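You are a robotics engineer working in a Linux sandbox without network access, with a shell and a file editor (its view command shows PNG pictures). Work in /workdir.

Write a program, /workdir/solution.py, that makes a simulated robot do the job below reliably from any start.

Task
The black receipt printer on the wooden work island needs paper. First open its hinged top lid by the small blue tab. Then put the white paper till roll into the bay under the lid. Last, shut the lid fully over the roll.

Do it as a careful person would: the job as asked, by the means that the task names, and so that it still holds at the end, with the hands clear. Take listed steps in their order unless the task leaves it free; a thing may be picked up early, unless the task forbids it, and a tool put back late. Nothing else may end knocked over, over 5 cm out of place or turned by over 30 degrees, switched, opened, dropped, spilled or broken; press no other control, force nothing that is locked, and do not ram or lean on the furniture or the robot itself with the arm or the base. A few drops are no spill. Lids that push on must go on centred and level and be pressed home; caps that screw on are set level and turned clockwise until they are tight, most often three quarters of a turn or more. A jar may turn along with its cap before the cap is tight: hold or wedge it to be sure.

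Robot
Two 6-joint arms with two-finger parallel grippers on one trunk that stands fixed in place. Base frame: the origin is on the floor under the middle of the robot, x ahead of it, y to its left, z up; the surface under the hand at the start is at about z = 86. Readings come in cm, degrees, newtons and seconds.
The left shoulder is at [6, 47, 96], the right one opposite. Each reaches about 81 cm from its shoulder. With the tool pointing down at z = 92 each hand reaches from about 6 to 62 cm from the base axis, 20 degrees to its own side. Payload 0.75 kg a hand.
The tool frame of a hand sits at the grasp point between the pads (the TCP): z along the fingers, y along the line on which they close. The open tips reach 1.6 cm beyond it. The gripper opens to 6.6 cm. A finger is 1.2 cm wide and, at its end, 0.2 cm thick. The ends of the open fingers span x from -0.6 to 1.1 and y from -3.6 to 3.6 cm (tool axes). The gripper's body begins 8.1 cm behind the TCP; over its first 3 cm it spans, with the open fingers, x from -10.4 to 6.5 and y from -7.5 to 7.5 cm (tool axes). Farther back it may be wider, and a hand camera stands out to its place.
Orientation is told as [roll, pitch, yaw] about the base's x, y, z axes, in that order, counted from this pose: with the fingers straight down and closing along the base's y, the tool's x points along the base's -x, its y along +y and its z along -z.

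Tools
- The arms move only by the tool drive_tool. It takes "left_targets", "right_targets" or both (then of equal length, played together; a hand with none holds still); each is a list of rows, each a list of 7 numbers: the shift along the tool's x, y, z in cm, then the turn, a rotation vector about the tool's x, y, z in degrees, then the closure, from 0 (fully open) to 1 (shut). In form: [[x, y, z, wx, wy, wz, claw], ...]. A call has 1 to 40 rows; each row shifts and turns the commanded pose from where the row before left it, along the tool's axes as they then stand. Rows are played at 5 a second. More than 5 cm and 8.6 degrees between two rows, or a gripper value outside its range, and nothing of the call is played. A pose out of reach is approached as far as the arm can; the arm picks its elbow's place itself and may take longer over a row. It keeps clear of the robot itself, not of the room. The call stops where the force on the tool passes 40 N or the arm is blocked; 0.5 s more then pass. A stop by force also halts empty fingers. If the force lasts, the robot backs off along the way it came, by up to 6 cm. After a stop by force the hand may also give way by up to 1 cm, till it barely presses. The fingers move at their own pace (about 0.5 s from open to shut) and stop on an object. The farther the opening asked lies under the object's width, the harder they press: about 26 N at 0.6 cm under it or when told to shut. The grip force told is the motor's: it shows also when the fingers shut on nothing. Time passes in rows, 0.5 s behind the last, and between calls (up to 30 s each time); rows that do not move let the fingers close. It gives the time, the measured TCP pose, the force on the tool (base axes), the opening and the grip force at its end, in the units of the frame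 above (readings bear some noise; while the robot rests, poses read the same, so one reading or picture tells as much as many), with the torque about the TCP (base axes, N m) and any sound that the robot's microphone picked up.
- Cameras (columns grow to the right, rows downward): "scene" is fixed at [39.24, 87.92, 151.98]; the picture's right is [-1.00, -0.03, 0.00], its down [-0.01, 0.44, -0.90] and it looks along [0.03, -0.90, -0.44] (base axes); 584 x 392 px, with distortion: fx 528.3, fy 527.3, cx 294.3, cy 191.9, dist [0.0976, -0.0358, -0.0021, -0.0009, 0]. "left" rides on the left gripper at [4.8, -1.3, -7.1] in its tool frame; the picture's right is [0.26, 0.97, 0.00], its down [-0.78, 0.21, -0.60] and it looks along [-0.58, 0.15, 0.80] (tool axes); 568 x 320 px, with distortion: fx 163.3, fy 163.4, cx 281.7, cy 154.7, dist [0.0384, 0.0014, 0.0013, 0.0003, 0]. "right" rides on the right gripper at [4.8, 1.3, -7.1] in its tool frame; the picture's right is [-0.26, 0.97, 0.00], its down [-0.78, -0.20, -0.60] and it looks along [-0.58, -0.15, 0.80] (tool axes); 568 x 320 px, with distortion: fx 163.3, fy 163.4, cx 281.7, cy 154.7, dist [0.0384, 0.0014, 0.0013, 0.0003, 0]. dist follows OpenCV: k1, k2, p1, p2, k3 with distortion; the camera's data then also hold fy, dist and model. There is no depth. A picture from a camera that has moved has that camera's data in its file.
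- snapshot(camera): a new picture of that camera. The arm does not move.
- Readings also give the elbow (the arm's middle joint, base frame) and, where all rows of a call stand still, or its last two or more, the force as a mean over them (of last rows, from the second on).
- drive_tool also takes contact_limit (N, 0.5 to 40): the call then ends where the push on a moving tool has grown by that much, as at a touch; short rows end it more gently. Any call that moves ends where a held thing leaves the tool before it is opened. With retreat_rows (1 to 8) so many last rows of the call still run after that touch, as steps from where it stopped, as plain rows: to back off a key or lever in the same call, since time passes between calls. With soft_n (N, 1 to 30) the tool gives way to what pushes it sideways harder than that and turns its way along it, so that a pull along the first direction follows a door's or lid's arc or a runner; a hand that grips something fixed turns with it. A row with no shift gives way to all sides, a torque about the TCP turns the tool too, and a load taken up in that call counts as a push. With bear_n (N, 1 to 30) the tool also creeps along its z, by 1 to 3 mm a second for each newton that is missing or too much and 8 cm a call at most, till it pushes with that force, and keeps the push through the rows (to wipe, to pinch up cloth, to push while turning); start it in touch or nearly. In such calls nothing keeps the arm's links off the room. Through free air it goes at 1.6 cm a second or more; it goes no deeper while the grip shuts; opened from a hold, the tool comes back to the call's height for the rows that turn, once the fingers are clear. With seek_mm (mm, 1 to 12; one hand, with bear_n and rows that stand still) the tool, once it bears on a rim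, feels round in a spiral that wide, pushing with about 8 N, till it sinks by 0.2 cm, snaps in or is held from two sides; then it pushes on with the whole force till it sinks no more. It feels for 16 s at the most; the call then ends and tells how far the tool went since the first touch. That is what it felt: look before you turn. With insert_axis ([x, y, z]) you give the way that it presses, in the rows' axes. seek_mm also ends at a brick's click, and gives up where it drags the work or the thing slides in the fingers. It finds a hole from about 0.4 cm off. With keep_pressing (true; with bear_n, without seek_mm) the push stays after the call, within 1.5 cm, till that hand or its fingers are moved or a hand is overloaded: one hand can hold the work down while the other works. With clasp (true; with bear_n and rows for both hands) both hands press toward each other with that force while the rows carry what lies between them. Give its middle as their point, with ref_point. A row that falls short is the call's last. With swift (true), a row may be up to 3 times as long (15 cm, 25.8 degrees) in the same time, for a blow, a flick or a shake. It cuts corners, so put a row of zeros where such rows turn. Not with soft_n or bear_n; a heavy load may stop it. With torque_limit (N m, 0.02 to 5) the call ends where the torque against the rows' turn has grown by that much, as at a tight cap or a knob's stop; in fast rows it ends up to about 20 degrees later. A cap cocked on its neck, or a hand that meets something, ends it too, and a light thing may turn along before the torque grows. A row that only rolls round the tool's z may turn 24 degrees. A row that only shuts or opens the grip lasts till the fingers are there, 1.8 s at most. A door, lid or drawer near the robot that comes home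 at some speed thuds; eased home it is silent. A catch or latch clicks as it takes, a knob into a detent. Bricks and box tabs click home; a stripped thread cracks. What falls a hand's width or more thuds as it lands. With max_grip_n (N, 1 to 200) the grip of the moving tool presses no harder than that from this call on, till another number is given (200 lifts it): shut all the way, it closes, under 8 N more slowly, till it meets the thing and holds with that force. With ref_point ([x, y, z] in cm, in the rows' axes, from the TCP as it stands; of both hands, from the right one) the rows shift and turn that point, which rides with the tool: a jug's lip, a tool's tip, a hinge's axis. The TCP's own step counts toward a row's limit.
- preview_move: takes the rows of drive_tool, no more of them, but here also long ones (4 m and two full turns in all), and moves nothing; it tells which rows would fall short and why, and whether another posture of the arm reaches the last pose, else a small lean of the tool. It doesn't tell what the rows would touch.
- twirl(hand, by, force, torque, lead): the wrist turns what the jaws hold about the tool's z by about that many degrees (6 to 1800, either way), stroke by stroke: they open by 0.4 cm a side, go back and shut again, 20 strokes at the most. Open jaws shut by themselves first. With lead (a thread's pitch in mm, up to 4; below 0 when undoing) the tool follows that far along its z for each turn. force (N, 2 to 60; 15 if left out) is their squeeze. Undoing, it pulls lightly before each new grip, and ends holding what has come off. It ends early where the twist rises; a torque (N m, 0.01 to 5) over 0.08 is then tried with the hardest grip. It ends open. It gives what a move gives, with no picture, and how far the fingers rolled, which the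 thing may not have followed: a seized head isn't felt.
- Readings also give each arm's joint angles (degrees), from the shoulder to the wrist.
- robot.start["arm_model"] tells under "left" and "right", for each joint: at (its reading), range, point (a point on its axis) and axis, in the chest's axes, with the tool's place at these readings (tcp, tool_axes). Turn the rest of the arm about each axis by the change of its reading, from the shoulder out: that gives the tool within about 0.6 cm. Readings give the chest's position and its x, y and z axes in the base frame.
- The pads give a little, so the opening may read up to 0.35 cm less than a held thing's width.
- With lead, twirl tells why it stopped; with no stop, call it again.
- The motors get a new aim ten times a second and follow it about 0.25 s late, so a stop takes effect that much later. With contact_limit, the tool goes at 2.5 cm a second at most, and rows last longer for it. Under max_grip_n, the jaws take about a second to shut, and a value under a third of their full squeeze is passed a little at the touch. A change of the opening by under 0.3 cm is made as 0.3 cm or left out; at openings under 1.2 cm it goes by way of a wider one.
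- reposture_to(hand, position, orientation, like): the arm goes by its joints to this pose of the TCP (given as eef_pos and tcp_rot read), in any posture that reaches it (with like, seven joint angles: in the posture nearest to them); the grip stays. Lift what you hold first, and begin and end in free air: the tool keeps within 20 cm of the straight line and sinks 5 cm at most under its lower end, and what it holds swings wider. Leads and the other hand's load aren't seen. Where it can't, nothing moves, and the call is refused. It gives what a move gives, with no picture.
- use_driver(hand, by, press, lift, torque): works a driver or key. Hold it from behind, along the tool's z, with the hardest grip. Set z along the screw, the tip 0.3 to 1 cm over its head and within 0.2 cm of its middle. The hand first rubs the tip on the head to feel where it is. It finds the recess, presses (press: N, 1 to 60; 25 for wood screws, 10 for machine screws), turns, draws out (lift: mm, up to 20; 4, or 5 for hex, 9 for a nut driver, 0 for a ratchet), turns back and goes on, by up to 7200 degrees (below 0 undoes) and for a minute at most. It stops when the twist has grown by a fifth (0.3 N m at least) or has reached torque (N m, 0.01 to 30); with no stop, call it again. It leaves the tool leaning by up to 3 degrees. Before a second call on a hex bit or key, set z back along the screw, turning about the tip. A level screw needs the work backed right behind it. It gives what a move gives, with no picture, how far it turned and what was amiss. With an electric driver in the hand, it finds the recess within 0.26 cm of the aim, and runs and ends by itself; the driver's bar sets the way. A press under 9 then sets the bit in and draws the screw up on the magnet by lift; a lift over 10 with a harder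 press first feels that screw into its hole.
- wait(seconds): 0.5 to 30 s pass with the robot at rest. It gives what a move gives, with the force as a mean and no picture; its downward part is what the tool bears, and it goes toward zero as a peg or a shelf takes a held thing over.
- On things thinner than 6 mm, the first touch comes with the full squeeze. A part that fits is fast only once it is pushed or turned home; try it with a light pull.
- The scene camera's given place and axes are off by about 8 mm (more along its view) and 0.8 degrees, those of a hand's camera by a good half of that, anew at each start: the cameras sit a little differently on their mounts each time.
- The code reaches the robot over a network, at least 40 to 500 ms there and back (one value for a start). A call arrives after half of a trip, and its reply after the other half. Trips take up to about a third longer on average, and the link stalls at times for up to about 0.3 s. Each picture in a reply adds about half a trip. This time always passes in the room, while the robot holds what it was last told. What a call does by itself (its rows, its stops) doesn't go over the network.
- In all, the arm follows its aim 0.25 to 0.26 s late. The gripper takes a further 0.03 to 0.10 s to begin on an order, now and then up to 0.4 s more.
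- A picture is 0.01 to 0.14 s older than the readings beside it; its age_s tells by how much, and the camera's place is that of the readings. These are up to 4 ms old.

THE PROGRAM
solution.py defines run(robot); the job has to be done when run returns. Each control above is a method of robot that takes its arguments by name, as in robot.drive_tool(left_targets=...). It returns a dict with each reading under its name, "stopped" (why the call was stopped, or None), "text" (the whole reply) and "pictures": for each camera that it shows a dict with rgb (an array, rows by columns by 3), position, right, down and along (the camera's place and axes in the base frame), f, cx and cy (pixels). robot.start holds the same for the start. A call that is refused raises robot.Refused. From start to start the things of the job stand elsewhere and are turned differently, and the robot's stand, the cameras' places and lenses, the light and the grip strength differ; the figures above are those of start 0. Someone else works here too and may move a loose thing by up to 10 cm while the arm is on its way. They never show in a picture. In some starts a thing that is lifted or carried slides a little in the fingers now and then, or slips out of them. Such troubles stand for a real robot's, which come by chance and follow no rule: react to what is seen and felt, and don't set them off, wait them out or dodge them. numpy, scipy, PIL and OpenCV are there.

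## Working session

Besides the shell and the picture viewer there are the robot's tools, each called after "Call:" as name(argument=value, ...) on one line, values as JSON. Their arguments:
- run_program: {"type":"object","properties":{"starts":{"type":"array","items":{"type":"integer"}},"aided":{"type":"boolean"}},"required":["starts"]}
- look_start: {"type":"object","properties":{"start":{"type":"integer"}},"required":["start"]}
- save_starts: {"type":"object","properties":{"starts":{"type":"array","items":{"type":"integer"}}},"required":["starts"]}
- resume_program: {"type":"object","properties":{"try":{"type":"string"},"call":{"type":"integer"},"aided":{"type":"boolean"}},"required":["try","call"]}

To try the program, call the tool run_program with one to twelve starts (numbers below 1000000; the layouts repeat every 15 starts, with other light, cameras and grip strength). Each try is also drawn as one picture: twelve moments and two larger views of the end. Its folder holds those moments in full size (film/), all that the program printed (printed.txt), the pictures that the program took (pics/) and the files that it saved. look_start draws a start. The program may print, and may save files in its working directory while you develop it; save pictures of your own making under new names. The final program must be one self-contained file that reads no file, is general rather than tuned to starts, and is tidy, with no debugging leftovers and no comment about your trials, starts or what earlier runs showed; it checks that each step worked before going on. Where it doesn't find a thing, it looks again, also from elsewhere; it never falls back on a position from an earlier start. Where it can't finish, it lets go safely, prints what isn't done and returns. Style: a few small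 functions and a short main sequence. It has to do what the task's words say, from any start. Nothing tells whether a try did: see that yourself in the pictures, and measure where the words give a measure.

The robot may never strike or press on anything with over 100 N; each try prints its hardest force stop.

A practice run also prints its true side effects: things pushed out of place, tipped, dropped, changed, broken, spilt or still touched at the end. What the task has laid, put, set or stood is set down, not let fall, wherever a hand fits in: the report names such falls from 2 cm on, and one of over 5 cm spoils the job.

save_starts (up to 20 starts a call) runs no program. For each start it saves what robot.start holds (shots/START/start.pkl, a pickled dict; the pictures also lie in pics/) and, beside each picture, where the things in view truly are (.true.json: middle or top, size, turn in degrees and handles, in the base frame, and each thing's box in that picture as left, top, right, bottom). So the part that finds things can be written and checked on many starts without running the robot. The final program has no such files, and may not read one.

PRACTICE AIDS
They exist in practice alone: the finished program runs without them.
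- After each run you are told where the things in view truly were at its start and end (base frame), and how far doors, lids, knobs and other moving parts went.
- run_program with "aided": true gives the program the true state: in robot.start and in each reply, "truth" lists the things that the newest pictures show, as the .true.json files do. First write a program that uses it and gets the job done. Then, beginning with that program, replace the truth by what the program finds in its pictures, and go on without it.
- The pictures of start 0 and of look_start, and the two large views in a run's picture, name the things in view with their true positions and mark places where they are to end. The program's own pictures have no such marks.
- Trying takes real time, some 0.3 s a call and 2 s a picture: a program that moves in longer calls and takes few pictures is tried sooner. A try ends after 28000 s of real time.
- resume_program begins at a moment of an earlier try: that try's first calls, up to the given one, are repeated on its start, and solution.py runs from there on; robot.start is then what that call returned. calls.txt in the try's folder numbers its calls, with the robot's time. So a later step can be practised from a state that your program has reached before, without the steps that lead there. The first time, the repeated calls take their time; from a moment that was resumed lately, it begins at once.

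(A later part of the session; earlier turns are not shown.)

```bash
cd /workdir && cat src/d_job.py
```

```text
# ---------------------------------------------------------------- the job

class Job:
    def __init__(self, robot):
        self.robot = robot
        self.left, self.right = Arm(robot, "left"), Arm(robot, "right")
        self.left.other, self.right.other = self.right, self.left
        self.printer = self.printer_as_seen = None

    # Finding things

    def scene(self):
        return View(self.robot.snapshot(camera="scene")["pictures"]["scene"])

    def overviews(self):
        """The scene camera's view, then those of the hands from above the table."""
        yield self.scene()
        for arm in (self.left, self.right):
            arm.move(arm.pose(arm.shoulder * [1, 0.45, 1] + [28, 0, 22], 10))
            view = arm.look()
            arm.go_home()
            yield view

    def find_printer(self, lid):
        """Place the printer and its lid, with both hands at home; lid is the angle to try first."""
        lids, last = sorted((0, 20, 40, 60, 75, 92), key=lambda angle: abs(angle - lid)), self.printer_as_seen
        for view in self.overviews():
            found = last and best_of((fit(view, printer_outline, replace(last, lid=angle), [3, 3, 0, 0, 0, 10, 10])
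                                      for angle in lids), 0.8)
            for angle in lids:
                found = found or best_of((fit(view, printer_outline, guess, [3, 3, 1, 1, 1, 15, 5])
                                          for guess in printer_guesses(view, angle)), 0.8)
            if found:
                self.printer_as_seen, self.printer = found, found.levelled()
                return view
        raise Failed("the printer is not found")

    def sight(self, arm, doubt=1.0, view=None):
        """Look at the printer from where the hand is, to learn the hand's true pose."""
        view, pivot = view or arm.look(), arm.tool().place
        spread = [doubt] * 3 + [2 * doubt] * 3 + [3]
        guesses = aligned_guesses(view, self.printer)
        seen = best_of((fit(view, printer_outline, guess, spread, pivot) for guess in guesses), 0.88)
        if seen:
            seen = best_of([seen, fit(view, printer_outline, seen, spread, pivot)])
            arm.calibrate(view, seen, self.printer)
            self.printer.lid = seen.lid
        return seen is not None

    def survey(self, arm):
        side = np.sign(arm.shoulder[1])
        for x, y, z, tilt in ((-22, 4, 10, 20), (-28, 8, 12, 25), (-27, 14, 14, 20)):
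            arm.move(arm.pose(self.printer.at([x, side * y, z]), tilt))
            if self.sight(arm, 2.5):
                return
        raise Failed(f"the {arm.side} hand's camera does not find the printer")

    def see_roll(self, view, expected=None):
        return spot_roll(view.behind(self.printer), self.printer.place[2] - HINGE_HEIGHT, expected)

    def look_for_roll(self, arm, spot):
        """Look at a spot from above and a little short of it."""
        short = spot - 9 * turn(arm.facing(spot) * Z) @ X
        arm.move(arm.pose(np.r_[short[:2], self.printer.place[2] + 8], 24))
        view = arm.look()
        self.sight(arm, 1.5, view)
        return self.see_roll(view)

    def find_roll(self, view):
        """The roll as a hand sees it: where the scene camera suggests, else in and around the printer."""
        hint = self.see_roll(view)
        spots = [self.printer.at(spot) for spot in (BAY, RELAY, (-18, -24, 0), (-22, 8, 0), (-28, -32, 0), (-8, -18, 0))]
        for spot in ([hint.place] if hint else []) + spots:
            arm = min((self.left, self.right), key=lambda arm: np.linalg.norm(spot - arm.shoulder))
            arm.other.go_home()
            roll = self.look_for_roll(arm, spot)
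            if roll:
                return roll
        raise Failed("the roll is not found")

    def in_bay(self, roll):
        return roll is not None and np.all(abs(self.printer.local(roll.place) - BAY) < [4.5, 3.5, 1.5])

    # Opening

    def open_lid(self):
        """The left hand lifts the tab with its lower finger while the right holds the printer down."""
        self.find_printer(0)
        if self.printer.lid < WIDE_OPEN:
            self.survey(self.right)
            self.right.go_home()
            self.survey(self.left)
            self.lift_tab(self.printer.lid if self.printer.lid > 6 else 0.0)
            self.go_home()
            self.find_printer(92)
        if self.printer.lid < WIDE_OPEN:
            raise Failed(f"the lid is open by {self.printer.lid:.0f} degrees only")

    def fork(self, local, angle):
        """The left hand on its side, with the lower fingertip at a point that turns with the lid."""
        tilt, swing = np.interp(angle, (0, 22, 90), (80, 94, 97)), np.interp(angle, (40, 90), (-20, -8))
        return self.left.pose(self.printer.on_lid(local, angle), tilt, swing, -90, LEFT_TIP)

    def over_tray(self, height):
        return self.right.pose(self.printer.at([-25, -3, PARTS["tray"][1][2] + height]), 32, 0, 90, FINGERTIP)

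    def lift_tab(self, start):
        left, right = self.left, self.right
        left.move(left.pose(self.printer.on_lid([-22, 12, 6], start / 2), 85, 0, -90, LEFT_TIP),
                  self.fork([-20, 7, 1], start))
        if not self.sight(left, 1.5):
            raise Failed("the tab is not seen from close by")
        right.claw = 1.0
        right.move(self.over_tray(12), self.over_tray(3))
        right.move(self.over_tray(-2.2), speed=0.8)
        left.move(self.fork([-18.8, 5, -1.5], start), speed=1.5)
        left.settle(0.3)
        left.move(self.fork([-15.9, -0.4, -1.5], start), speed=0.8)
        left.settle(0.35)
        arc = [self.fork([-15.9, -0.4, -0.1], angle) for angle in np.linspace(start, 90, 31)]
        left.move(*arc[:8], speed=0.45)
        left.move(*arc[8:], speed=1.0)
        left.move(left.pose(self.printer.at([-10, 7, 16]), 90, 0, -90, LEFT_TIP))
        right.move(self.over_tray(14))
        right.grip(0.0)

    # Loading

    def load_roll(self):
        view = self.find_printer(92)
        if self.printer.lid < WIDE_OPEN - 4:
            self.open_lid()
        roll = self.find_roll(view)
        if not self.in_bay(roll):
            if self.grip_goal(self.left, roll, 26)[4] > 42:
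                roll = self.relay(roll)
            self.insert(roll)
            if not self.in_bay(self.look_for_roll(self.left, self.printer.at(BAY))):
                raise Failed("the roll is not seen in the bay")
        self.go_home()

    def grip_goal(self, arm, roll, tilt, back=0.0, up=0.0):
        """The hand around the roll. The left takes a standing roll high up, to get it down into the bay."""
        swing, above = 0.0, 1.15 if arm is self.left else -0.15
        if not standing(roll):
            across = bearing(roll.axes[:, 2]) - arm.facing(roll.place)
            swing = (across + 45) % 90 - 45
            above = 1.0 if (across + 45) % 180 > 90 else -0.5
        ahead = turn((arm.facing(roll.place) + swing) * Z) @ X
        return arm.pose(roll.place + (0.4 - back) * ahead + (above + up) * Z, tilt, swing, point=FINGERTIP)

    def pick(self, arm, roll, tilt):
        """Close in on the roll, looking again at each stage, and grip it."""
        clear = 0.0 if standing(roll) else 4.2
        for up, speed, allowed in ((10, 2.5, 6), (5, 2.0, 3), (clear, 1.2, 2)):
            arm.move(self.grip_goal(arm, roll, tilt, 4, up), speed=speed)
            arm.settle(0.2 + up - clear)
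            seen = self.see_roll(arm.look(), roll)
            if not seen or np.linalg.norm(seen.place - roll.place) > allowed or standing(seen) != standing(roll):
                raise Failed("the roll is not where it was")
            roll = seen
        arm.move(self.grip_goal(arm, roll, tilt, 3 if standing(roll) else 0, clear))
        arm.settle()
        arm.move(self.grip_goal(arm, roll, tilt), speed=0.5)
        arm.settle(0.3)
        arm.grip(1.0)
        arm.load = arm.tool().holds(roll)
        if not arm.holding():
            raise Failed("the grip missed the roll")

    def see_load(self, arm):
        """See how the roll now sits in the fingers. Gives the view with the roll left out."""
        if not arm.holding():
            raise Failed("the roll has slipped out")
        view, guess = arm.look(), arm.tool().carries(arm.load)
        roll = best_of([fit(view, roll_outline, guess, [0.7, 0.7, 0.7, 5, 5, 5, 0])]) or guess
        arm.load = arm.tool().holds(roll)
        view.hide(roll.at(1.1 * roll_outline(roll.local(view.place), 0)[:, :3]))
        return view

    def set_down(self, arm, goal):
        arm.move(goal + np.r_[Z, 0, 0, 0], speed=0.8)
        arm.rise(-1.3, speed=0.3)
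        arm.grip(0.0)
        arm.rise(9)

    def put_at_relay(self, arm):
        """Carry the roll at its height to the spot that both hands reach, and set it down there."""
        roll, tilt = arm.tool().carries(arm.load), arm.goal[4]
        spot = self.printer.at(RELAY + (0 if standing(roll) else 0.2) * Z)
        arm.move(arm.pose(np.r_[spot[:2], roll.place[2]], tilt, point=arm.load.place), speed=1.2)
        self.see_load(arm)
        roll = replace(arm.tool().carries(arm.load), place=spot)
        self.set_down(arm, arm.pose(spot, tilt, point=arm.load.place))
        return roll

    def relay(self, roll):
        """The right hand brings the roll into the left hand's reach."""
        self.left.go_home()
        self.pick(self.right, roll, 20)
        self.right.rise(1.2 if self.printer.local(roll.place)[1] < -9 else 3.5, speed=0.6)
        self.put_at_relay(self.right)
        self.right.go_home()
        roll = self.look_for_roll(self.left, self.printer.at(RELAY))
        if not roll:
            raise Failed("the roll is not where it was put")
        return roll

    def insert(self, roll):
        """The left hand takes the roll over the tray and lowers it into the bay."""
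        left, printer = self.left, self.printer
        seat = printer.at(BAY + ([0.4, -1.3, 0] if standing(roll) else [0.2, -0.4, 0.2]))
        swing = bearing(printer.axes[:, 0]) - 52 - left.facing(seat)
        tilt = max(left.pose(seat + 1.15 * Z, 26, swing, point=FINGERTIP)[4], self.grip_goal(left, roll, 26)[4])

        def carry(place):
            return left.pose(place, tilt, swing, point=left.load.place)

        self.right.go_home()
        self.pick(left, roll, tilt)
        left.rise(3.5, speed=0.8)
        left.move(carry(printer.at([-21.5, -1.3, 3.8])), speed=1.2)
        self.sight(left, 0.7, self.see_load(left))
        left.move(carry(seat + 8.6 * Z), speed=1.2)
        left.settle()
        self.sight(left, 0.3, self.see_load(left))
        left.move(carry(seat + 4 * Z), speed=0.8)
        left.settle()
        self.see_load(left)
        self.set_down(left, carry(seat))

    # Shutting

    def shut_lid(self):
        self.find_printer(92)
        if self.printer.lid > HALF_OPEN:
            self.tip_lid()
            self.find_printer(48)
        if self.printer.lid > HALF_OPEN:
            raise Failed("the lid has not come forward")
        self.press_lid()
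        self.find_printer(0)
        if not self.left.clicked or self.printer.lid > 5:
            raise Failed("the catch has not taken")

    def tip_lid(self):
        """One finger of the left hand reaches behind the lid and draws it forward."""
        left, printer = self.left, self.printer

        def hook(angle, y, lift):
            place = printer.on_lid([-10.5, y, lift], angle)
            return left.pose(place, 80, bearing(printer.axes[:, 0]) - 55 - left.facing(place), 0, LEFT_TIP)

        left.move(left.pose(printer.at([-14, 13, 12]), 45, -25))
        self.sight(left)
        left.move(hook(printer.lid, 12.5, -2.3))
        left.settle(0.3)
        if not self.sight(left):
            raise Failed("the lid is not seen from close by")
        left.move(hook(printer.lid, 10.5, -0.7), speed=1.0)
        left.settle(0.3)
        left.move(hook(printer.lid, 4.6, 3.4), speed=1.0)
        left.move(*(hook(angle, 4.6, 2.1) for angle in np.linspace(printer.lid - 5, 48, 6)), speed=1.0)
        left.move(hook(48, 4.6, 3.0), hook(48, 15, -2.0), speed=1.5)
        left.go_home()

    def press_lid(self):
        """The left hand's shut fingers push the lid down till the catch clicks."""
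        left, printer = self.left, self.printer

        def push(angle, lift):
            share = angle / 50
            place = printer.on_lid([-13.8 + 1.3 * share, 1.5 + 1.5 * share, lift], angle)
            return left.pose(place, 35 + 20 * share, -15 * share, 0, FINGERTIP)

        start = max(printer.lid, 0) + 3
        left.move(left.pose(printer.at([-20, 12, 14]), 28))
        self.sight(left)
        left.claw, left.clicked = 1.0, False
        left.move(left.pose(printer.on_lid([-12.5, 12, 7], start), 55, -15, 0, FINGERTIP), push(start, 5))
        left.move(*(push(angle, 1.2) for angle in np.linspace(start, 0, 6)), speed=1.0)
        for lift in np.arange(0.5, -5, -0.7):
            if not left.clicked:
                left.move(push(0, lift), speed=0.35)
        left.move(push(0, 9))
        left.grip(0.0)
        left.go_home()

    # Trying again

    def go_home(self):
        self.right.go_home()
        self.left.go_home()

    def withdraw(self, arm):
        """Take a hand out of whatever it was doing; a roll that it holds is put on the table."""
        if arm.holding():
            roll = self.printer.local(arm.tool().carries(arm.load).place)
            arm.rise(max(0.0, 3.8 - roll[2]) if arm is self.left else 2.5)
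            if roll[0] > -20 and abs(roll[1]) < 9:
                arm.move(arm.goal + np.r_[(-21.5 - roll[0]) * self.printer.axes[:, 0], 0, 0, 0], speed=1.2)
            self.put_at_relay(arm)
        arm.move(arm.goal - np.r_[7 * arm.tool().axes[:, 2], 0, 0, 0], speed=1.0)
        arm.rise(max(0.0, TABLE_HEIGHT + 20 - arm.goal[2]), speed=2.0)
        arm.grip(0.0)

    def clear_up(self, arm):
        """Get a hand home and empty; it leaves its place only once it has drawn clear."""
        for _ in range(4):
            try:
                if not arm.at_home():
                    self.withdraw(arm)
                    arm.go_home()
                return True
            except (Failed, self.robot.Refused) as failure:
                print(f"While clearing up: {failure}")
        return False

    def attempt(self, step, tries):
        for _ in range(tries):
            try:
                step()
                return True
            except (Failed, self.robot.Refused) as failure:
                print(f"{step.__name__}: {failure}")
                if not all([self.clear_up(self.left), self.clear_up(self.right)]):
                    break
        return False


def run(robot):
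    job = Job(robot)
    if not job.attempt(job.open_lid, 4):
        print("Not done: the lid is not open, and the roll is not loaded.")
    elif not job.attempt(job.load_roll, 8):
        print("Not done: the roll is not in the bay, and the lid is not shut.")
    elif not job.attempt(job.shut_lid, 4):
        print("Not done: the roll is in the bay, but the lid is not shut.")
    else:
        print("The roll is in the bay and the lid is shut.")
```

```bash
cd /workdir && cat src/b_view.py; cat build.sh; cat dev/debug.py; cat dev/ed.py; ls dev runs
```

```text
# ---------------------------------------------------------------- seeing

def white_balanced(rgb):
    """Takes the colour cast out, going by the wood that fills much of every picture."""
    red, green, blue = np.moveaxis(rgb, 2, 0)
    wood = rgb[(red > 120) & (red < 250) & (red > green) & (green > blue) & (blue < 0.75 * red)]
    cast = np.median(wood / wood[:, 1:2], axis=0) / WOOD_COLOUR if len(wood) else np.ones(3)
    return rgb / np.clip(cast, 0.85, 1.15)


class View:
    """A picture, split into tones that rise outward across the edge of a thing of that tone."""

    def __init__(self, picture):
        self.place = np.array(picture["position"], float)
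        self.axes = Rotation.from_matrix([picture["right"], picture["down"], picture["along"]]).as_matrix()
        self.lens = np.array([[picture["f"], 0, picture["cx"]],
                              [0, picture.get("fy", picture["f"]), picture["cy"]], [0, 0, 1]])
        self.distortion = np.array(picture.get("dist", np.zeros(5)), float)
        rgb = white_balanced(cv2.GaussianBlur(picture["rgb"].astype(np.float32), (0, 0), 0.7))
        (red, green, blue), high, low = np.moveaxis(rgb, 2, 0), rgb.max(2), rgb.min(2)
        colour = 400 * (high - low) / (high + low + 30)
        not_blue = np.clip(700 * (red - blue) / (red + blue + 30), -130, -20)
        not_green = np.clip(400 * (np.maximum(red, blue) - green) / (high + green + 30), -110, -10)
        self.tones = np.array([(2 * high - low, not_blue, not_green, np.maximum(red, green) - 2 * blue),
                               (0.35 * colour, not_blue, not_green, 3 * (red - blue))])
        self.hidden = np.ones(red.shape, np.uint8)
        self.hidden[3:-3, 3:-3] = 0
        self.screens = []

    def pixels(self, points):
        seen = (np.reshape(points, (-1, 3)) - self.place) @ self.axes.T
        seen[:, 2] = np.maximum(seen[:, 2], 0.3 * np.hypot(seen[:, 0], seen[:, 1]))
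        return cv2.projectPoints(seen, np.zeros(3), np.zeros(3), self.lens, self.distortion)[0][:, 0]

    def ray(self, pixel):
        flat = cv2.undistortPoints(np.array([[pixel]], float), self.lens, self.distortion)[0, 0]
        return unit(np.append(flat, 1.0)) @ self.axes

    def at_height(self, pixel, height):
        ray = self.ray(pixel)
        return self.place + ray * (height - self.place[2]) / min(ray[2], -0.02)

    def hide(self, points):
        cv2.fillConvexPoly(self.hidden, cv2.convexHull(np.int32(self.pixels(points))), 1)

    def behind(self, printer):
        """From now on, leave out what the printer's walls and lid cover."""
        lid = Thing(printer.place, printer.axes @ turn(printer.lid * Y))
        self.screens = [(printer, box) for box in (*WALLS, PARTS["keypad"])] + [(lid, PARTS["lid"])]
        return self

    def shows(self, points):
        free = map_coordinates(self.hidden, self.pixels(points).T[::-1], order=0, cval=1) == 0
        for frame, box in self.screens:
            free &= box_depth(box, frame.local(self.place), frame.local(points)) > 1
        return free

    def blobs(self, tone, below):
        """The middles of the largest patches where this tone is that low."""
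        patches = np.uint8((self.tones[0, tone] < below) & (self.hidden == 0))
        _, _, stats, middles = cv2.connectedComponentsWithStats(patches)
        areas = stats[:, cv2.CC_STAT_AREA]
        return [middles[i] for i in np.argsort(-areas) if i > 0 and areas[i] >= 6][:40]

    def edges(self, tones, pixels, normals, reach):
        """How far along each normal the tone rises most steeply, and by how much it rises."""
        offsets = np.arange(-reach - 1, reach + 1.01, 0.25)
        spots = pixels[:, None] + normals[:, None] * offsets[:, None]
        layers = np.broadcast_to(tones[:, None], spots.shape[:2])
        profiles = np.array([map_coordinates(stack, [layers, spots[..., 1], spots[..., 0]], order=1, mode="nearest")
                             for stack in self.tones])
        rise, offsets = (profiles[..., 8:] - profiles[..., :-8]).max(0), offsets[4:-4]
        best = (np.minimum(rise, 200) * (1 - 0.4 * (offsets / reach) ** 2)).argmax(1)
        return offsets[best], rise[np.arange(len(best)), best]


# An outline is an array of rows: point, outward direction, direction along the edge, tone, on the lid.

def line_outline(start, end, outward, tone, gap=1.0, hinged=False):
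    count = max(1, int(np.linalg.norm(np.subtract(end, start)) / gap))
    points = np.linspace(start, end, 2 * count + 1)[1::2]
    rest = np.r_[outward, unit(np.subtract(end, start)), tone, hinged]
    return np.c_[points, np.tile(rest, (count, 1))]


def turned_outline(rows, axes):
    return np.c_[(rows[:, :9].reshape(-1, 3) @ axes.T).reshape(-1, 9), rows[:, 9:]]


def box_outline(box, eye, **style):
    low, high, radius = box
    ends = np.array([np.add(low, radius), np.subtract(high, radius)])
    lines = []
    for along, corner, side in product(range(3), product((0, 1), repeat=2), (-1, 1)):
        across = [(along + 1) % 3, (along + 2) % 3]
        edge, outward = ends.copy(), np.zeros(3)
        edge[:, across] = ends[corner, across]
        u, v = (eye - edge[0])[across]
        angle = np.arctan2(v, u) + side * np.arccos(min(1.0, radius / np.hypot(u, v)))
        outward[across] = np.cos(angle), np.sin(angle)
        if np.all(outward[across] * np.subtract(corner, 0.5) >= 0):
            lines.append(line_outline(*(edge + radius * outward), outward, **style))
    return np.vstack(lines) if lines else np.zeros((0, 11))


def box_depth(box, eye, points):
    """Where the ray to each point enters the box: 1 at the point itself, infinite if it misses."""
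    rays = points - eye + 1e-9
    first, second = (np.add(box[0], 0.1) - eye) / rays, (np.subtract(box[1], 0.1) - eye) / rays
    enter, leave = np.minimum(first, second).max(1), np.maximum(first, second).min(1)
    return np.where((enter < leave) & (leave > 0), enter, np.inf)


def printer_outline(eye, lid):
    """The black parts' edges against the room, and the edges of the tab and the display."""
    frames = {name: turn(lid * Y * (name in ("lid", "tab"))) for name in PARTS}
    outlines = []
    for name, box in PARTS.items():
        tone, near = {"tab": BLUE, "display": GREEN}.get(name, DARK), eye @ frames[name]
        gap = np.clip(0.04 * np.linalg.norm(near - np.clip(near, *box[:2])), 0.4, 1.0 if tone == DARK else 0.6)
        rows = box_outline(box, near, tone=tone, gap=gap, hinged=name in ("lid", "tab"))
        rows = turned_outline(rows, frames[name])
        for other in PARTS.keys() - {name, "display"}:
            for beyond in (0.0, 0.5):
                points = rows[:, :3] + beyond * rows[:, 3:6]
                depth = box_depth(PARTS[other], eye @ frames[other], points @ frames[other])
                rows = rows[depth > (1e6 if tone == DARK else 1.0)]
        outlines.append(rows)
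    return np.vstack(outlines)


def roll_outline(eye, lid):
    """The two sides of a cylinder about z, its rims as far as they show, and the hole in its end."""
    half, facing = ROLL_LENGTH / 2, np.arctan2(eye[1], eye[0])
    flank = np.arccos(min(1.0, ROLL_RADIUS / np.hypot(eye[0], eye[1])))
    rows = []
    for side in (-1, 1):
        out = np.array([np.cos(facing + side * flank), np.sin(facing + side * flank), 0.0])
        rows.append(line_outline(ROLL_RADIUS * out - half * Z, ROLL_RADIUS * out + half * Z, out, WHITE, 0.5))
        face_shows = side * eye[2] > half
        for index, angle in enumerate(np.linspace(-np.pi, np.pi, 36, endpoint=False)):
            out = np.array([np.cos(facing + angle), np.sin(facing + angle), 0.0])
            if face_shows or abs(angle) < flank:
                rim = (ROLL_RADIUS - 0.12) * out + side * (half - 0.05) * Z
                rows.append(np.r_[rim, out if face_shows else side * Z, np.cross(Z, out), WHITE, 0])
            if face_shows and index % 3 == 0:
                rows.append(np.r_[CORE_RADIUS * out + side * half * Z, -out, np.cross(Z, out), WHITE, 0])
    return np.vstack(rows)


def finger_outline(eye, lid):
    """The edges of the two open fingers that the hand's camera sees, in the tool frame."""
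    edges = [((-0.29, 3.34, 1.2), (-1.9, 3.75, -3.4), (-1, -0.3, 0), 0.35),
             ((0.1, 3.3, 1.6), (0.56, 3.3, 1.6), (0, -1, 0.3), 0.08),
             ((0.92, 3.7, 1.1), (1.55, 4.94, -1.9), (1, 0, 1), 0.24)]
    return np.vstack([line_outline(*(np.array(edge[:3]) * [1, side, 1]), DARK, edge[3])
                      for edge in edges for side in (-1, 1)])


def match(view, outline, thing, pivot, reach):
    """For the outline's points in view: the miss to the nearest edge, its strength, the miss's slopes."""
    rows = turned_outline(outline(thing.local(view.place), thing.lid), thing.axes)
    rows[:, :3] += thing.place
    if len(rows):
        rows = rows[view.shows(rows[:, :3])]
    if len(rows) < 20:
        return np.zeros(0), np.zeros(0), np.zeros((0, 7))
    points = rows[:, :3]
    pixels = view.pixels(points)

    def drift(direction):
        return (view.pixels(points + 0.01 * direction) - pixels) / 0.01

    normals = unit(drift(rows[:, 6:9]) + 1e-9)[:, ::-1] * [-1, 1]
    normals *= np.sign((normals * drift(rows[:, 3:6])).sum(1))[:, None]
    slide = np.array([(normals * drift(axis)).sum(1) for axis in (X, Y, Z)]).T
    swing = np.radians(np.cross(points - pivot, slide))
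    hinge = np.radians(np.cross(points - thing.place, slide)) @ thing.axes[:, 1] * rows[:, 10]
    return *view.edges(rows[:, 9], pixels, normals, reach), np.c_[slide, swing, hinge]


def fit(view, outline, guess, spread, pivot=None, reaches=(16, 12, 9, 7, 5, 4, 3)):
    """Move a thing till its outline lies on the picture's edges.

    spread tells how unsure the guess is in x, y, z, about x, y, z through the pivot, and in the
    lid's angle. The result's score is the share of the outline that found an edge.
    """
    pivot = guess.place if pivot is None else pivot
    stiffness, step = 1 / np.maximum(spread, 1e-3) ** 2, np.zeros(7)
    for reach in reaches:
        miss, strength, slopes = match(view, outline, guess.moved(step, pivot), pivot + step[:3], reach)
        change = np.zeros(7)
        for width in (reach, reach / 2, reach / 3, reach / 3):
            weights = (strength > 15) / (1 + ((miss - slopes @ change) / width) ** 2) / 4
            change = np.linalg.solve(slopes.T * weights @ slopes + np.diag(stiffness),
                                     slopes.T * weights @ miss - stiffness * step)
        step += change
    thing = guess.moved(step, pivot)
    miss, strength, slopes = match(view, outline, thing, pivot, 3.5)
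    tolerance = 1.1 + 0.06 * np.linalg.norm(slopes[:, :3], axis=1)
    thing.score = np.sum((abs(miss) < tolerance) & (strength > 15)) / (len(miss) + 8)
    return thing


def best_of(things, enough=1.0, least=GOOD_FIT):
    """The best fit, or None if none is good; the search ends at the first that is good enough."""
    best = None
    for thing in things:
        if thing.score > (best.score if best else least):
            best = thing
            if best.score >= enough:
                break
    return best


def printer_guesses(view, lid):
    """Upright printers on the table with their tab on a blue patch of the picture."""
    tab = turn(lid * Y) @ TAB
    places = [view.at_height(pixel, TABLE_HEIGHT + HINGE_HEIGHT + tab[2]) for pixel in view.blobs(BLUE, -80)]
    for yaw, place in product((0, 20, -20, 40, -40, 60, -60), places):
        if 15 < place[0] < 85 and abs(place[1]) < 70:
            yield Thing(place - turn(yaw * Z) @ tab, turn(yaw * Z), lid)


def aligned_guesses(view, printer):
    """The printer as expected, then with its tab or display on a patch of that colour, then to all sides."""
    yield printer
    for tone, mark in ((BLUE, printer.on_lid(TAB, printer.lid)), (GREEN, printer.at(DISPLAY))):
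        distance = np.linalg.norm(mark - view.place)
        for pixel in view.blobs(tone, -60)[:4]:
            shift = view.place + distance * view.ray(pixel) - mark
            if np.linalg.norm(shift) < 0.35 * distance:
                spin = np.degrees(np.cross(mark - view.place, shift)) / distance ** 2
                yield printer.moved(np.r_[shift, 0, 0, 0, 0], view.place)
                yield printer.moved(np.r_[0, 0, 0, spin, 0], view.place)
    for axis, angle in product(view.axes[:2], (-7, 7)):
        yield printer.moved(np.r_[0, 0, 0, angle * axis, 0], view.place)


def roll_places(view, table):
    """Where rolls on the table would be, under the white patches of the picture."""
    places = []
    for pixel in (pixel for level in (-190, -150, -110, -80) for pixel in view.blobs(WHITE, level)[:8]):
        place = view.at_height(pixel, table + ROLL_LENGTH) - ROLL_LENGTH / 2 * Z
        if 20 < place[0] < 75 and abs(place[1]) < 60 and all(np.linalg.norm(place - p) > 0.7 for p in places):
            places.append(place)
    return places


def fit_roll(view, guess):
    """A fit that counts only if it keeps near the height of the guess and is white on top."""
    roll = fit(view, roll_outline, guess, [2, 2, 1, 0, 0, 0 if standing(guess) else 20, 0])
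    top = roll.place + [turn(angle * Z) @ [1.5, 0, ROLL_LENGTH / 2] for angle in range(0, 360, 40)]
    tones = map_coordinates(view.tones[0, WHITE], view.pixels(top).T[::-1], order=0)[view.shows(top)]
    white = np.sum(tones < (-70 if standing(guess) else -120)) > 0.7 * len(tones)
    return roll if white and abs(roll.place[2] - guess.place[2]) < 3.5 else replace(roll, score=0.0)


def spot_roll(view, table, expected=None):
    """The roll in a view: as it is expected, else standing anywhere, else lying."""
    places = roll_places(view, table)
    upright = (Thing(place, np.eye(3)) for place in places)
    lying = (Thing(place, turn(angle * Z) @ turn(90 * Y)) for place in places for angle in range(0, 180, 30))
    for guesses in ([expected] if expected else [], upright, lying):
        roll = best_of((fit_roll(view, guess) for guess in guesses), 0.82, GOOD_ROLL_FIT)
        if roll:
            return roll
    return None


def standing(roll):
    return abs(roll.axes[2, 2]) > 0.7

#!/bin/sh
cd /workdir; cat src/a_base.py src/b_view.py src/c_arm.py src/d_job.py $@ > solution.py; python3 -m py_compile solution.py; rm -rf __pycache__


# ================= development logging =================
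import pickle, traceback
np.set_printoptions(precision=2, suppress=True, linewidth=200)
LOG, TXT = [], []
def say(*a): TXT.append(' '.join(map(str, a)))
_drive, _look, _fit, _cal, _run, _home = Arm.drive, Arm.look, fit, Arm.calibrate, run, Arm.go_home
def _truth(r):
    T = {t['name']: t for t in r.get('truth', [])}
    return ' '.join(f"{k.split()[-1]}:{t.get('now', '')}{t.get('centre')}{t.get('tilt', '')}" for k, t in T.items() if k in ('till roll', 'receipt printer lid'))
def _note(self, n, goal, cmd):
    r = self.reply
    extra = [l for l in r['text'].split('\n') if 'out of reach' in l or not l.startswith(('t:', 'left', 'right', 'chest'))]
    say(f"{self.side[0]} t{r['t']:.1f} n{n} goal{goal.round(1)} err{self.tool().place - goal[:3]} F{np.round(self.read('wrist_force'))} o{self.read('opening')} q{np.round(self.read('joint angles'))[3:6]}", extra or '', r['stopped'] or '')
    LOG.append(dict(kind='drive', side=self.side, goal=goal, cmd=(cmd.place, cmd.axes), r={k: v for k, v in r.items() if k != 'pictures'}))
def drive(self, rows, **o):
    goal = self.goal.copy(); cmd = self.command
    try: _drive(self, rows, **o)
    finally: _note(self, len(rows), goal, cmd)
def go_home(self):
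    h = self.at_home(); _home(self)
    if not h: _note(self, 'home', self.goal, self.command)
class _Tap:
    def __init__(s, robot): s.robot = robot
    def __getattr__(s, n): return getattr(s.robot, n)
    def snapshot(s, **k):
        s.shot = s.robot.snapshot(**k); return s.shot
def _n(): return len([l for l in LOG if l['kind'] == 'look'])
def look(self):
    v = _look(self)
    t = self.tool()
    say(f"  look {self.side} #{_n()} lens{self.lens_shift} {self.finger_score:.2f}", _truth(self.robot.shot))
    LOG.append(dict(kind='look', side=self.side, place=v.place, axes=v.axes, hidden=np.packbits(v.hidden), tool=(t.place, t.axes), r=self.robot.shot))
    return v
def fit(view, outline, guess, spread, *a, **k):
    t = _fit(view, outline, guess, spread, *a, **k)
    if outline is not finger_outline:
        if t.score > .4: say(f"    fit {outline.__name__[:4]} {t.score:.2f} at{t.place} d{t.place - guess.place} r{turn_vector(t.axes @ guess.axes.T).round(1)} lid {t.lid:.1f}")
        LOG.append(dict(kind='fit', what=outline.__name__, cam=(view.place, view.axes), guess=vars(guess).copy(), thing=vars(t).copy(), spread=spread))
    return t
def calibrate(self, view, seen, known):
    s = self.shift
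    _cal(self, view, seen, known)
    say(f"    cal {self.side} skew{self.skew.round(1)} shift{self.shift} change{self.shift - s}")
def scene(self):
    r = self.robot.snapshot(camera="scene")
    say(f'  scene #{_n()}', _truth(r))
    v = View(r["pictures"]["scene"])
    LOG.append(dict(kind='look', side='scene', place=v.place, axes=v.axes, hidden=np.packbits(v.hidden), r=r))
    return v
Arm.drive, Arm.look, Arm.calibrate, Arm.go_home, Job.scene = drive, look, calibrate, go_home, scene
def _init(self, *a):
    Exception.__init__(self, *a); say('!!! FAILED', *a)
Failed.__init__ = _init
def run(robot):
    try:
        _run(_Tap(robot))
    finally:
        pickle.dump(LOG, open('log.pkl', 'wb'))
        open('log.txt', 'w').write('\n'.join(TXT) + '\n')
def sub(f,*pairs):
    s=open(f).read()
    for a,b in pairs:
        if isinstance(a,tuple): a=s[s.index(a[0]):s.index(a[1],s.index(a[0]))]
        assert s.count(a)==1,(f,a,s.count(a))
        s=s.replace(a,b)
    open(f,'w').write(s)
dev:
clear.py
clear2.py
clear3.py
debug.py
dry.py
e1.py
e2.py
e3.py
e4.py
e5.py
e6.py
ed.py
emodel.py
env.py
ev.py
fing.py
fr.py
fr2.py
hh.py
ins.py
lay.py
lg.py
lib0.py
mkset.py
mont.py
plot.py
pr.py
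pr_fit.py
servo.py
sh.py
t1.py
t2.py
t3.py
t_col.py
t_roll.py
t_roll2.py
t_scene.py
viz.py
x1.py
x2.py

runs:
002_start13
003_start13
004_start13
005_start13
006_start13
007_start13
008_start1
008_start10
008_start15
008_start5
009_start0
009_start10
009_start13
010_start13
011_start13
011_start2
012_start1
013_start0
013_start1
013_start10
013_start5
014_start1
014_start5
015_start1
015_start13
015_start5
016_start0
016_start10
016_start12
016_start2
016_start3
016_start5
017_start0
017_start2
017_start3
017_start5
018_start3
019_start0
019_start1
019_start10
019_start11
019_start2
019_start3
019_start4
019_start5
019_start6
019_start7
019_start8
019_start9
```

```bash
cd /workdir && grep -n "def commands_for" -A32 src_v1/c_arm.py; cat dev/clear3.py; cat dev/lg.py; cat dev/sh.py; cat dev/dry.py | head -80
```

```text
109:    def commands_for(self, goal):
110-        """The tool poses to command for the next goal on a path; joints take up their slack first."""
111-        tool = self.reading_for(goal)
112-        joints = self.joints(replace(tool, place=tool.place - self.droop))
113-        change = joints - self.held
114-        moving = (change * self.heading > 0) | (abs(change) > [0.07, 0.12, 0.2])
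115-        heading = np.where(moving, np.sign(change), self.heading)
116-        stops = [self.held] if np.any(heading != self.heading) else []
117-        self.held, self.heading = np.where(moving, joints, self.held), heading
118-        for stop in stops + [self.held]:
119-            led = stop + self.lag(stop, heading)
120-            axes = forearm_axes(led) @ forearm_axes(joints).T @ tool.axes
121-            yield Thing(self.wrist(led) + HAND * axes[:, 2], axes)
122-
123-    def drive(self, rows, **options):
124-        for first in range(0, len(rows), 40):
125-            chunk = np.array(rows[first:first + 40], float).tolist()
126-            self.reply = self.robot.drive_tool(**{f"{self.side}_targets": chunk}, **options)
127-            if self.reply["stopped"]:
128-                self.restart()
129-                return False
130-        return True
131-
132-    def move(self, *goals, speed=2.5):
133-        """Go through the goals in straight lines, at that many cm a row. False if something stopped it."""
134-        rows = []
135-        for goal in goals:
136-            gap = goal - self.goal
137-            count = int(max(np.linalg.norm(gap[:3]) / speed, np.linalg.norm(gap[3:]) / min(7, 6 * speed))) + 1
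138-            for share in np.linspace(0, 1, count + 1)[1:]:
139-                for command in self.commands_for(self.goal + share * gap):
140-                    rows += split_move(self.command, command, self.claw)
141-                    self.command = command
from clear import *
HP=handpts(3.15); nf=17*4*4
def solve(H,az,c,drop,depth=1.6,reach=57.0):
    T=np.r_[c,-7.9+5.7-depth+drop]+.4*np.array([np.cos(np.radians(az)),np.sin(np.radians(az)),0])
    for tilt in np.arange(26,70,.5):
        R=aim(az,tilt)
        if np.linalg.norm(T+H-R@[.33,0,21.6]-[6,47,96])<reach: break
    Q=(HP-[.33,0,1.6])@R.T
    return min(sd(T+Q,*w,r=.2).min() for w in WALLS),tilt
def need(H,az,c):
    for drop in np.arange(-1,2.6,.1):
        cl,t=solve(H,az,c,drop)
        if cl>0: break
    return round(float(drop),1),float(t)
HS=([65.4,.9,95.4],[70.4,5.9,95.4],[65.4,5.9,95.4],[70.4,10.9,95.4],[65.4,10.9,95.4])
for az in (-15,-22,-30,-38,-45,-52,-60):
    res=[(max(need(H,az,c)[0] for H in HS[:2]),c) for c in [(x,y) for x in (-9,-8.4,-7.8,-7.2,-6.6,-6) for y in (-1.4,-1.0)]]
    c=min(res)[1]; print(az,c,[need(H,az,c) for H in HS], 'off by .5:',[need(HS[1],az,np.add(c,d))[0] for d in ((.5,0),(-.5,0),(0,.5),(0,-.5))])
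"""Condensed log: lg.py run t0 t1"""
import sys,glob,re
t0,t1=(float(x) for x in (sys.argv[2:4]+['0','1e9'][len(sys.argv[2:4]):])); t=0; fits=[]
def flush():
    if fits and t0<=t<=t1: print(max(fits,key=lambda l:float(l.split()[2])).rstrip()[:150],f'({len(fits)})')
    fits.clear()
for l in open(glob.glob(f'/workdir/runs/{sys.argv[1]}')[0]+'/log.txt'):
    m=re.match(r'[lr] t([\d.]+)',l)
    if l.startswith('    fit'): fits.append(l); continue
    flush()
    if m: t=float(m[1])
    if t0<=t<=t1: print(re.sub(r' +',' ',re.sub(r'lens\[.*?\] [\d.]+','',l)).rstrip()[:170])
flush()
"""sh.py run:i,j,... [run:...]  overlays of logged looks"""
import sys; sys.path.insert(0,'/workdir/dev')
from env import *
ims=[]; s=float(os.environ.get('S',1.5))
for a in sys.argv[1:]:
    run,idx=a.split(':'); V=looks(run)
    for i in map(int,idx.split(',')):
        v=V[i]; it=[]
        for w in {f[0] for f in v.fits}:
            f=max((f for f in v.fits if f[0]==w),key=lambda f:f[2].score); it.append((globals()[w],f[1] if f[2].score<.45 and 0 else f[2]))
            print(run,i,w,[round(float(g[2].score),2) for g in v.fits if g[0]==w][:12])
        ims.append(overlay(v,it,s=s))
sheet(ims,int(os.environ.get('C',2)))
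"""Kinematic dry run: singularities, reach, joint limits."""
import sys,pickle,inspect
open('/workdir/tmp/all.py','w').write(''.join(open(f'/workdir/src/{f}.py').read() for f in ('a_base','b_view','c_arm','d_job')))
exec(compile(open('/workdir/tmp/all.py').read(),'/workdir/tmp/all.py','exec'))
np.set_printoptions(precision=1, suppress=True, linewidth=200)
class R:
    def __init__(s):
        s.start=pickle.load(open('/workdir/shots/1/start.pkl','rb')); s.r=dict(s.start); s.r['stopped']=None; s.r['text']='click'; s.track=[]; s.q={}
    def put(s,side,t):
        s.r[side+'_eef_pos']=t.place; s.r[side+'_tcp_rot']=Rotation.from_matrix(t.axes@DOWN).as_euler('xyz',degrees=True)
    def reposture_to(s,hand,position,orientation,like):
        s.put(hand,Thing(np.array(position),DOWN)); s.q.pop(hand,None); return dict(s.r)
    def drive_tool(s,**k):
        side='left' if 'left_targets' in k else 'right'; arm=getattr(s.job,side); rows=k[side+'_targets']
        t=s.cmd.get(side) if s.q.get(side) is not None else arm.reading()
        Q=[]
        for r in rows:
            t=Thing(t.at(r[:3]),t.axes@turn(r[3:6]))
            j=arm.joints(t); M=forearm_axes(j).T@t.axes@np.diag([1,1,1])
            a,b,c=Rotation.from_matrix(M).as_euler('ZYZ',degrees=True)
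            last=s.q.get(side,np.array([0,100,0]))
            opts=[np.array([a,b,c]),np.array([(a+360)%360-180,-b,(c+360)%360-180])]
            q=min(opts,key=lambda o:abs(o[0]-last[0]))
            side_off=np.degrees(np.arcsin(M[1,2]))
            if abs(q[1])<1.5: q[0]=last[0]
            Q.append([*q,side_off,np.linalg.norm(t.at(-HAND*Z)-arm.shoulder),abs(q[0]-last[0])]); s.q[side]=q
        s.cmd[side]=t; Q=np.array(Q)
        fr=[f for f in inspect.stack() if f.function not in('drive_tool','drive','move','rise','settle','grip')][0]
        bad=(abs(Q[:,1])<10)&(abs(Q[:,3])>0.5)
        if V or bad.any() or Q[:,4].max()>60.1 or abs(Q[:,0]).max()>100 or Q[:,5].max()>25: print('   ',side,fr.function,'line',fr.code_context[0].strip()[:70],'q45 end',Q[-1,:2],'minq5',abs(Q[:,1]).min().round(1),'maxq4',abs(Q[:,0]).max().round(),'dq4',Q[:,5].max().round(),'stretch',Q[:,4].max().round(1),'tilt',arm.goal[4].round(),'BAD' if bad.any() else '')
        g=arm.reading_for(arm.goal); s.put(side,g)
        s.r[side+'_opening']=6.1 if rows[-1][6]==1 else 6.6
        return dict(s.r)
V=len(sys.argv)>1
import warnings; warnings.simplefilter('ignore')
for H,roll in (((65.4,.9),(40,-20)),((70.4,5.9),(53.5,-20)),((70.4,10.9),(50,-11)),((65.4,10.9),(45,-12)),((65.4,15.9),(38,-23.6)),((65.4,5.9),(40,-11.4)))[:2 if V else 9]:
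    print(H,roll)
    r=R(); r.cmd={}; job=Job(r); r.job=job
    def fp(lid): job.printer=Thing(np.r_[H,95.4],np.eye(3),lid); return True
    job.find_printer=fp; job.sight=lambda *a,**k:True
    job.see_roll=lambda v,e=None:e or Thing(np.r_[roll,88.85],np.eye(3))
    job.see_held=lambda arm,held:(held,None); job.scene=lambda:None
    Arm.look=lambda s:None; Arm.settle=lambda s,t=0:None
    job.open_lid(); job.load_roll()
    try: job.shut_lid()
    except Failed as f: print(f)
```

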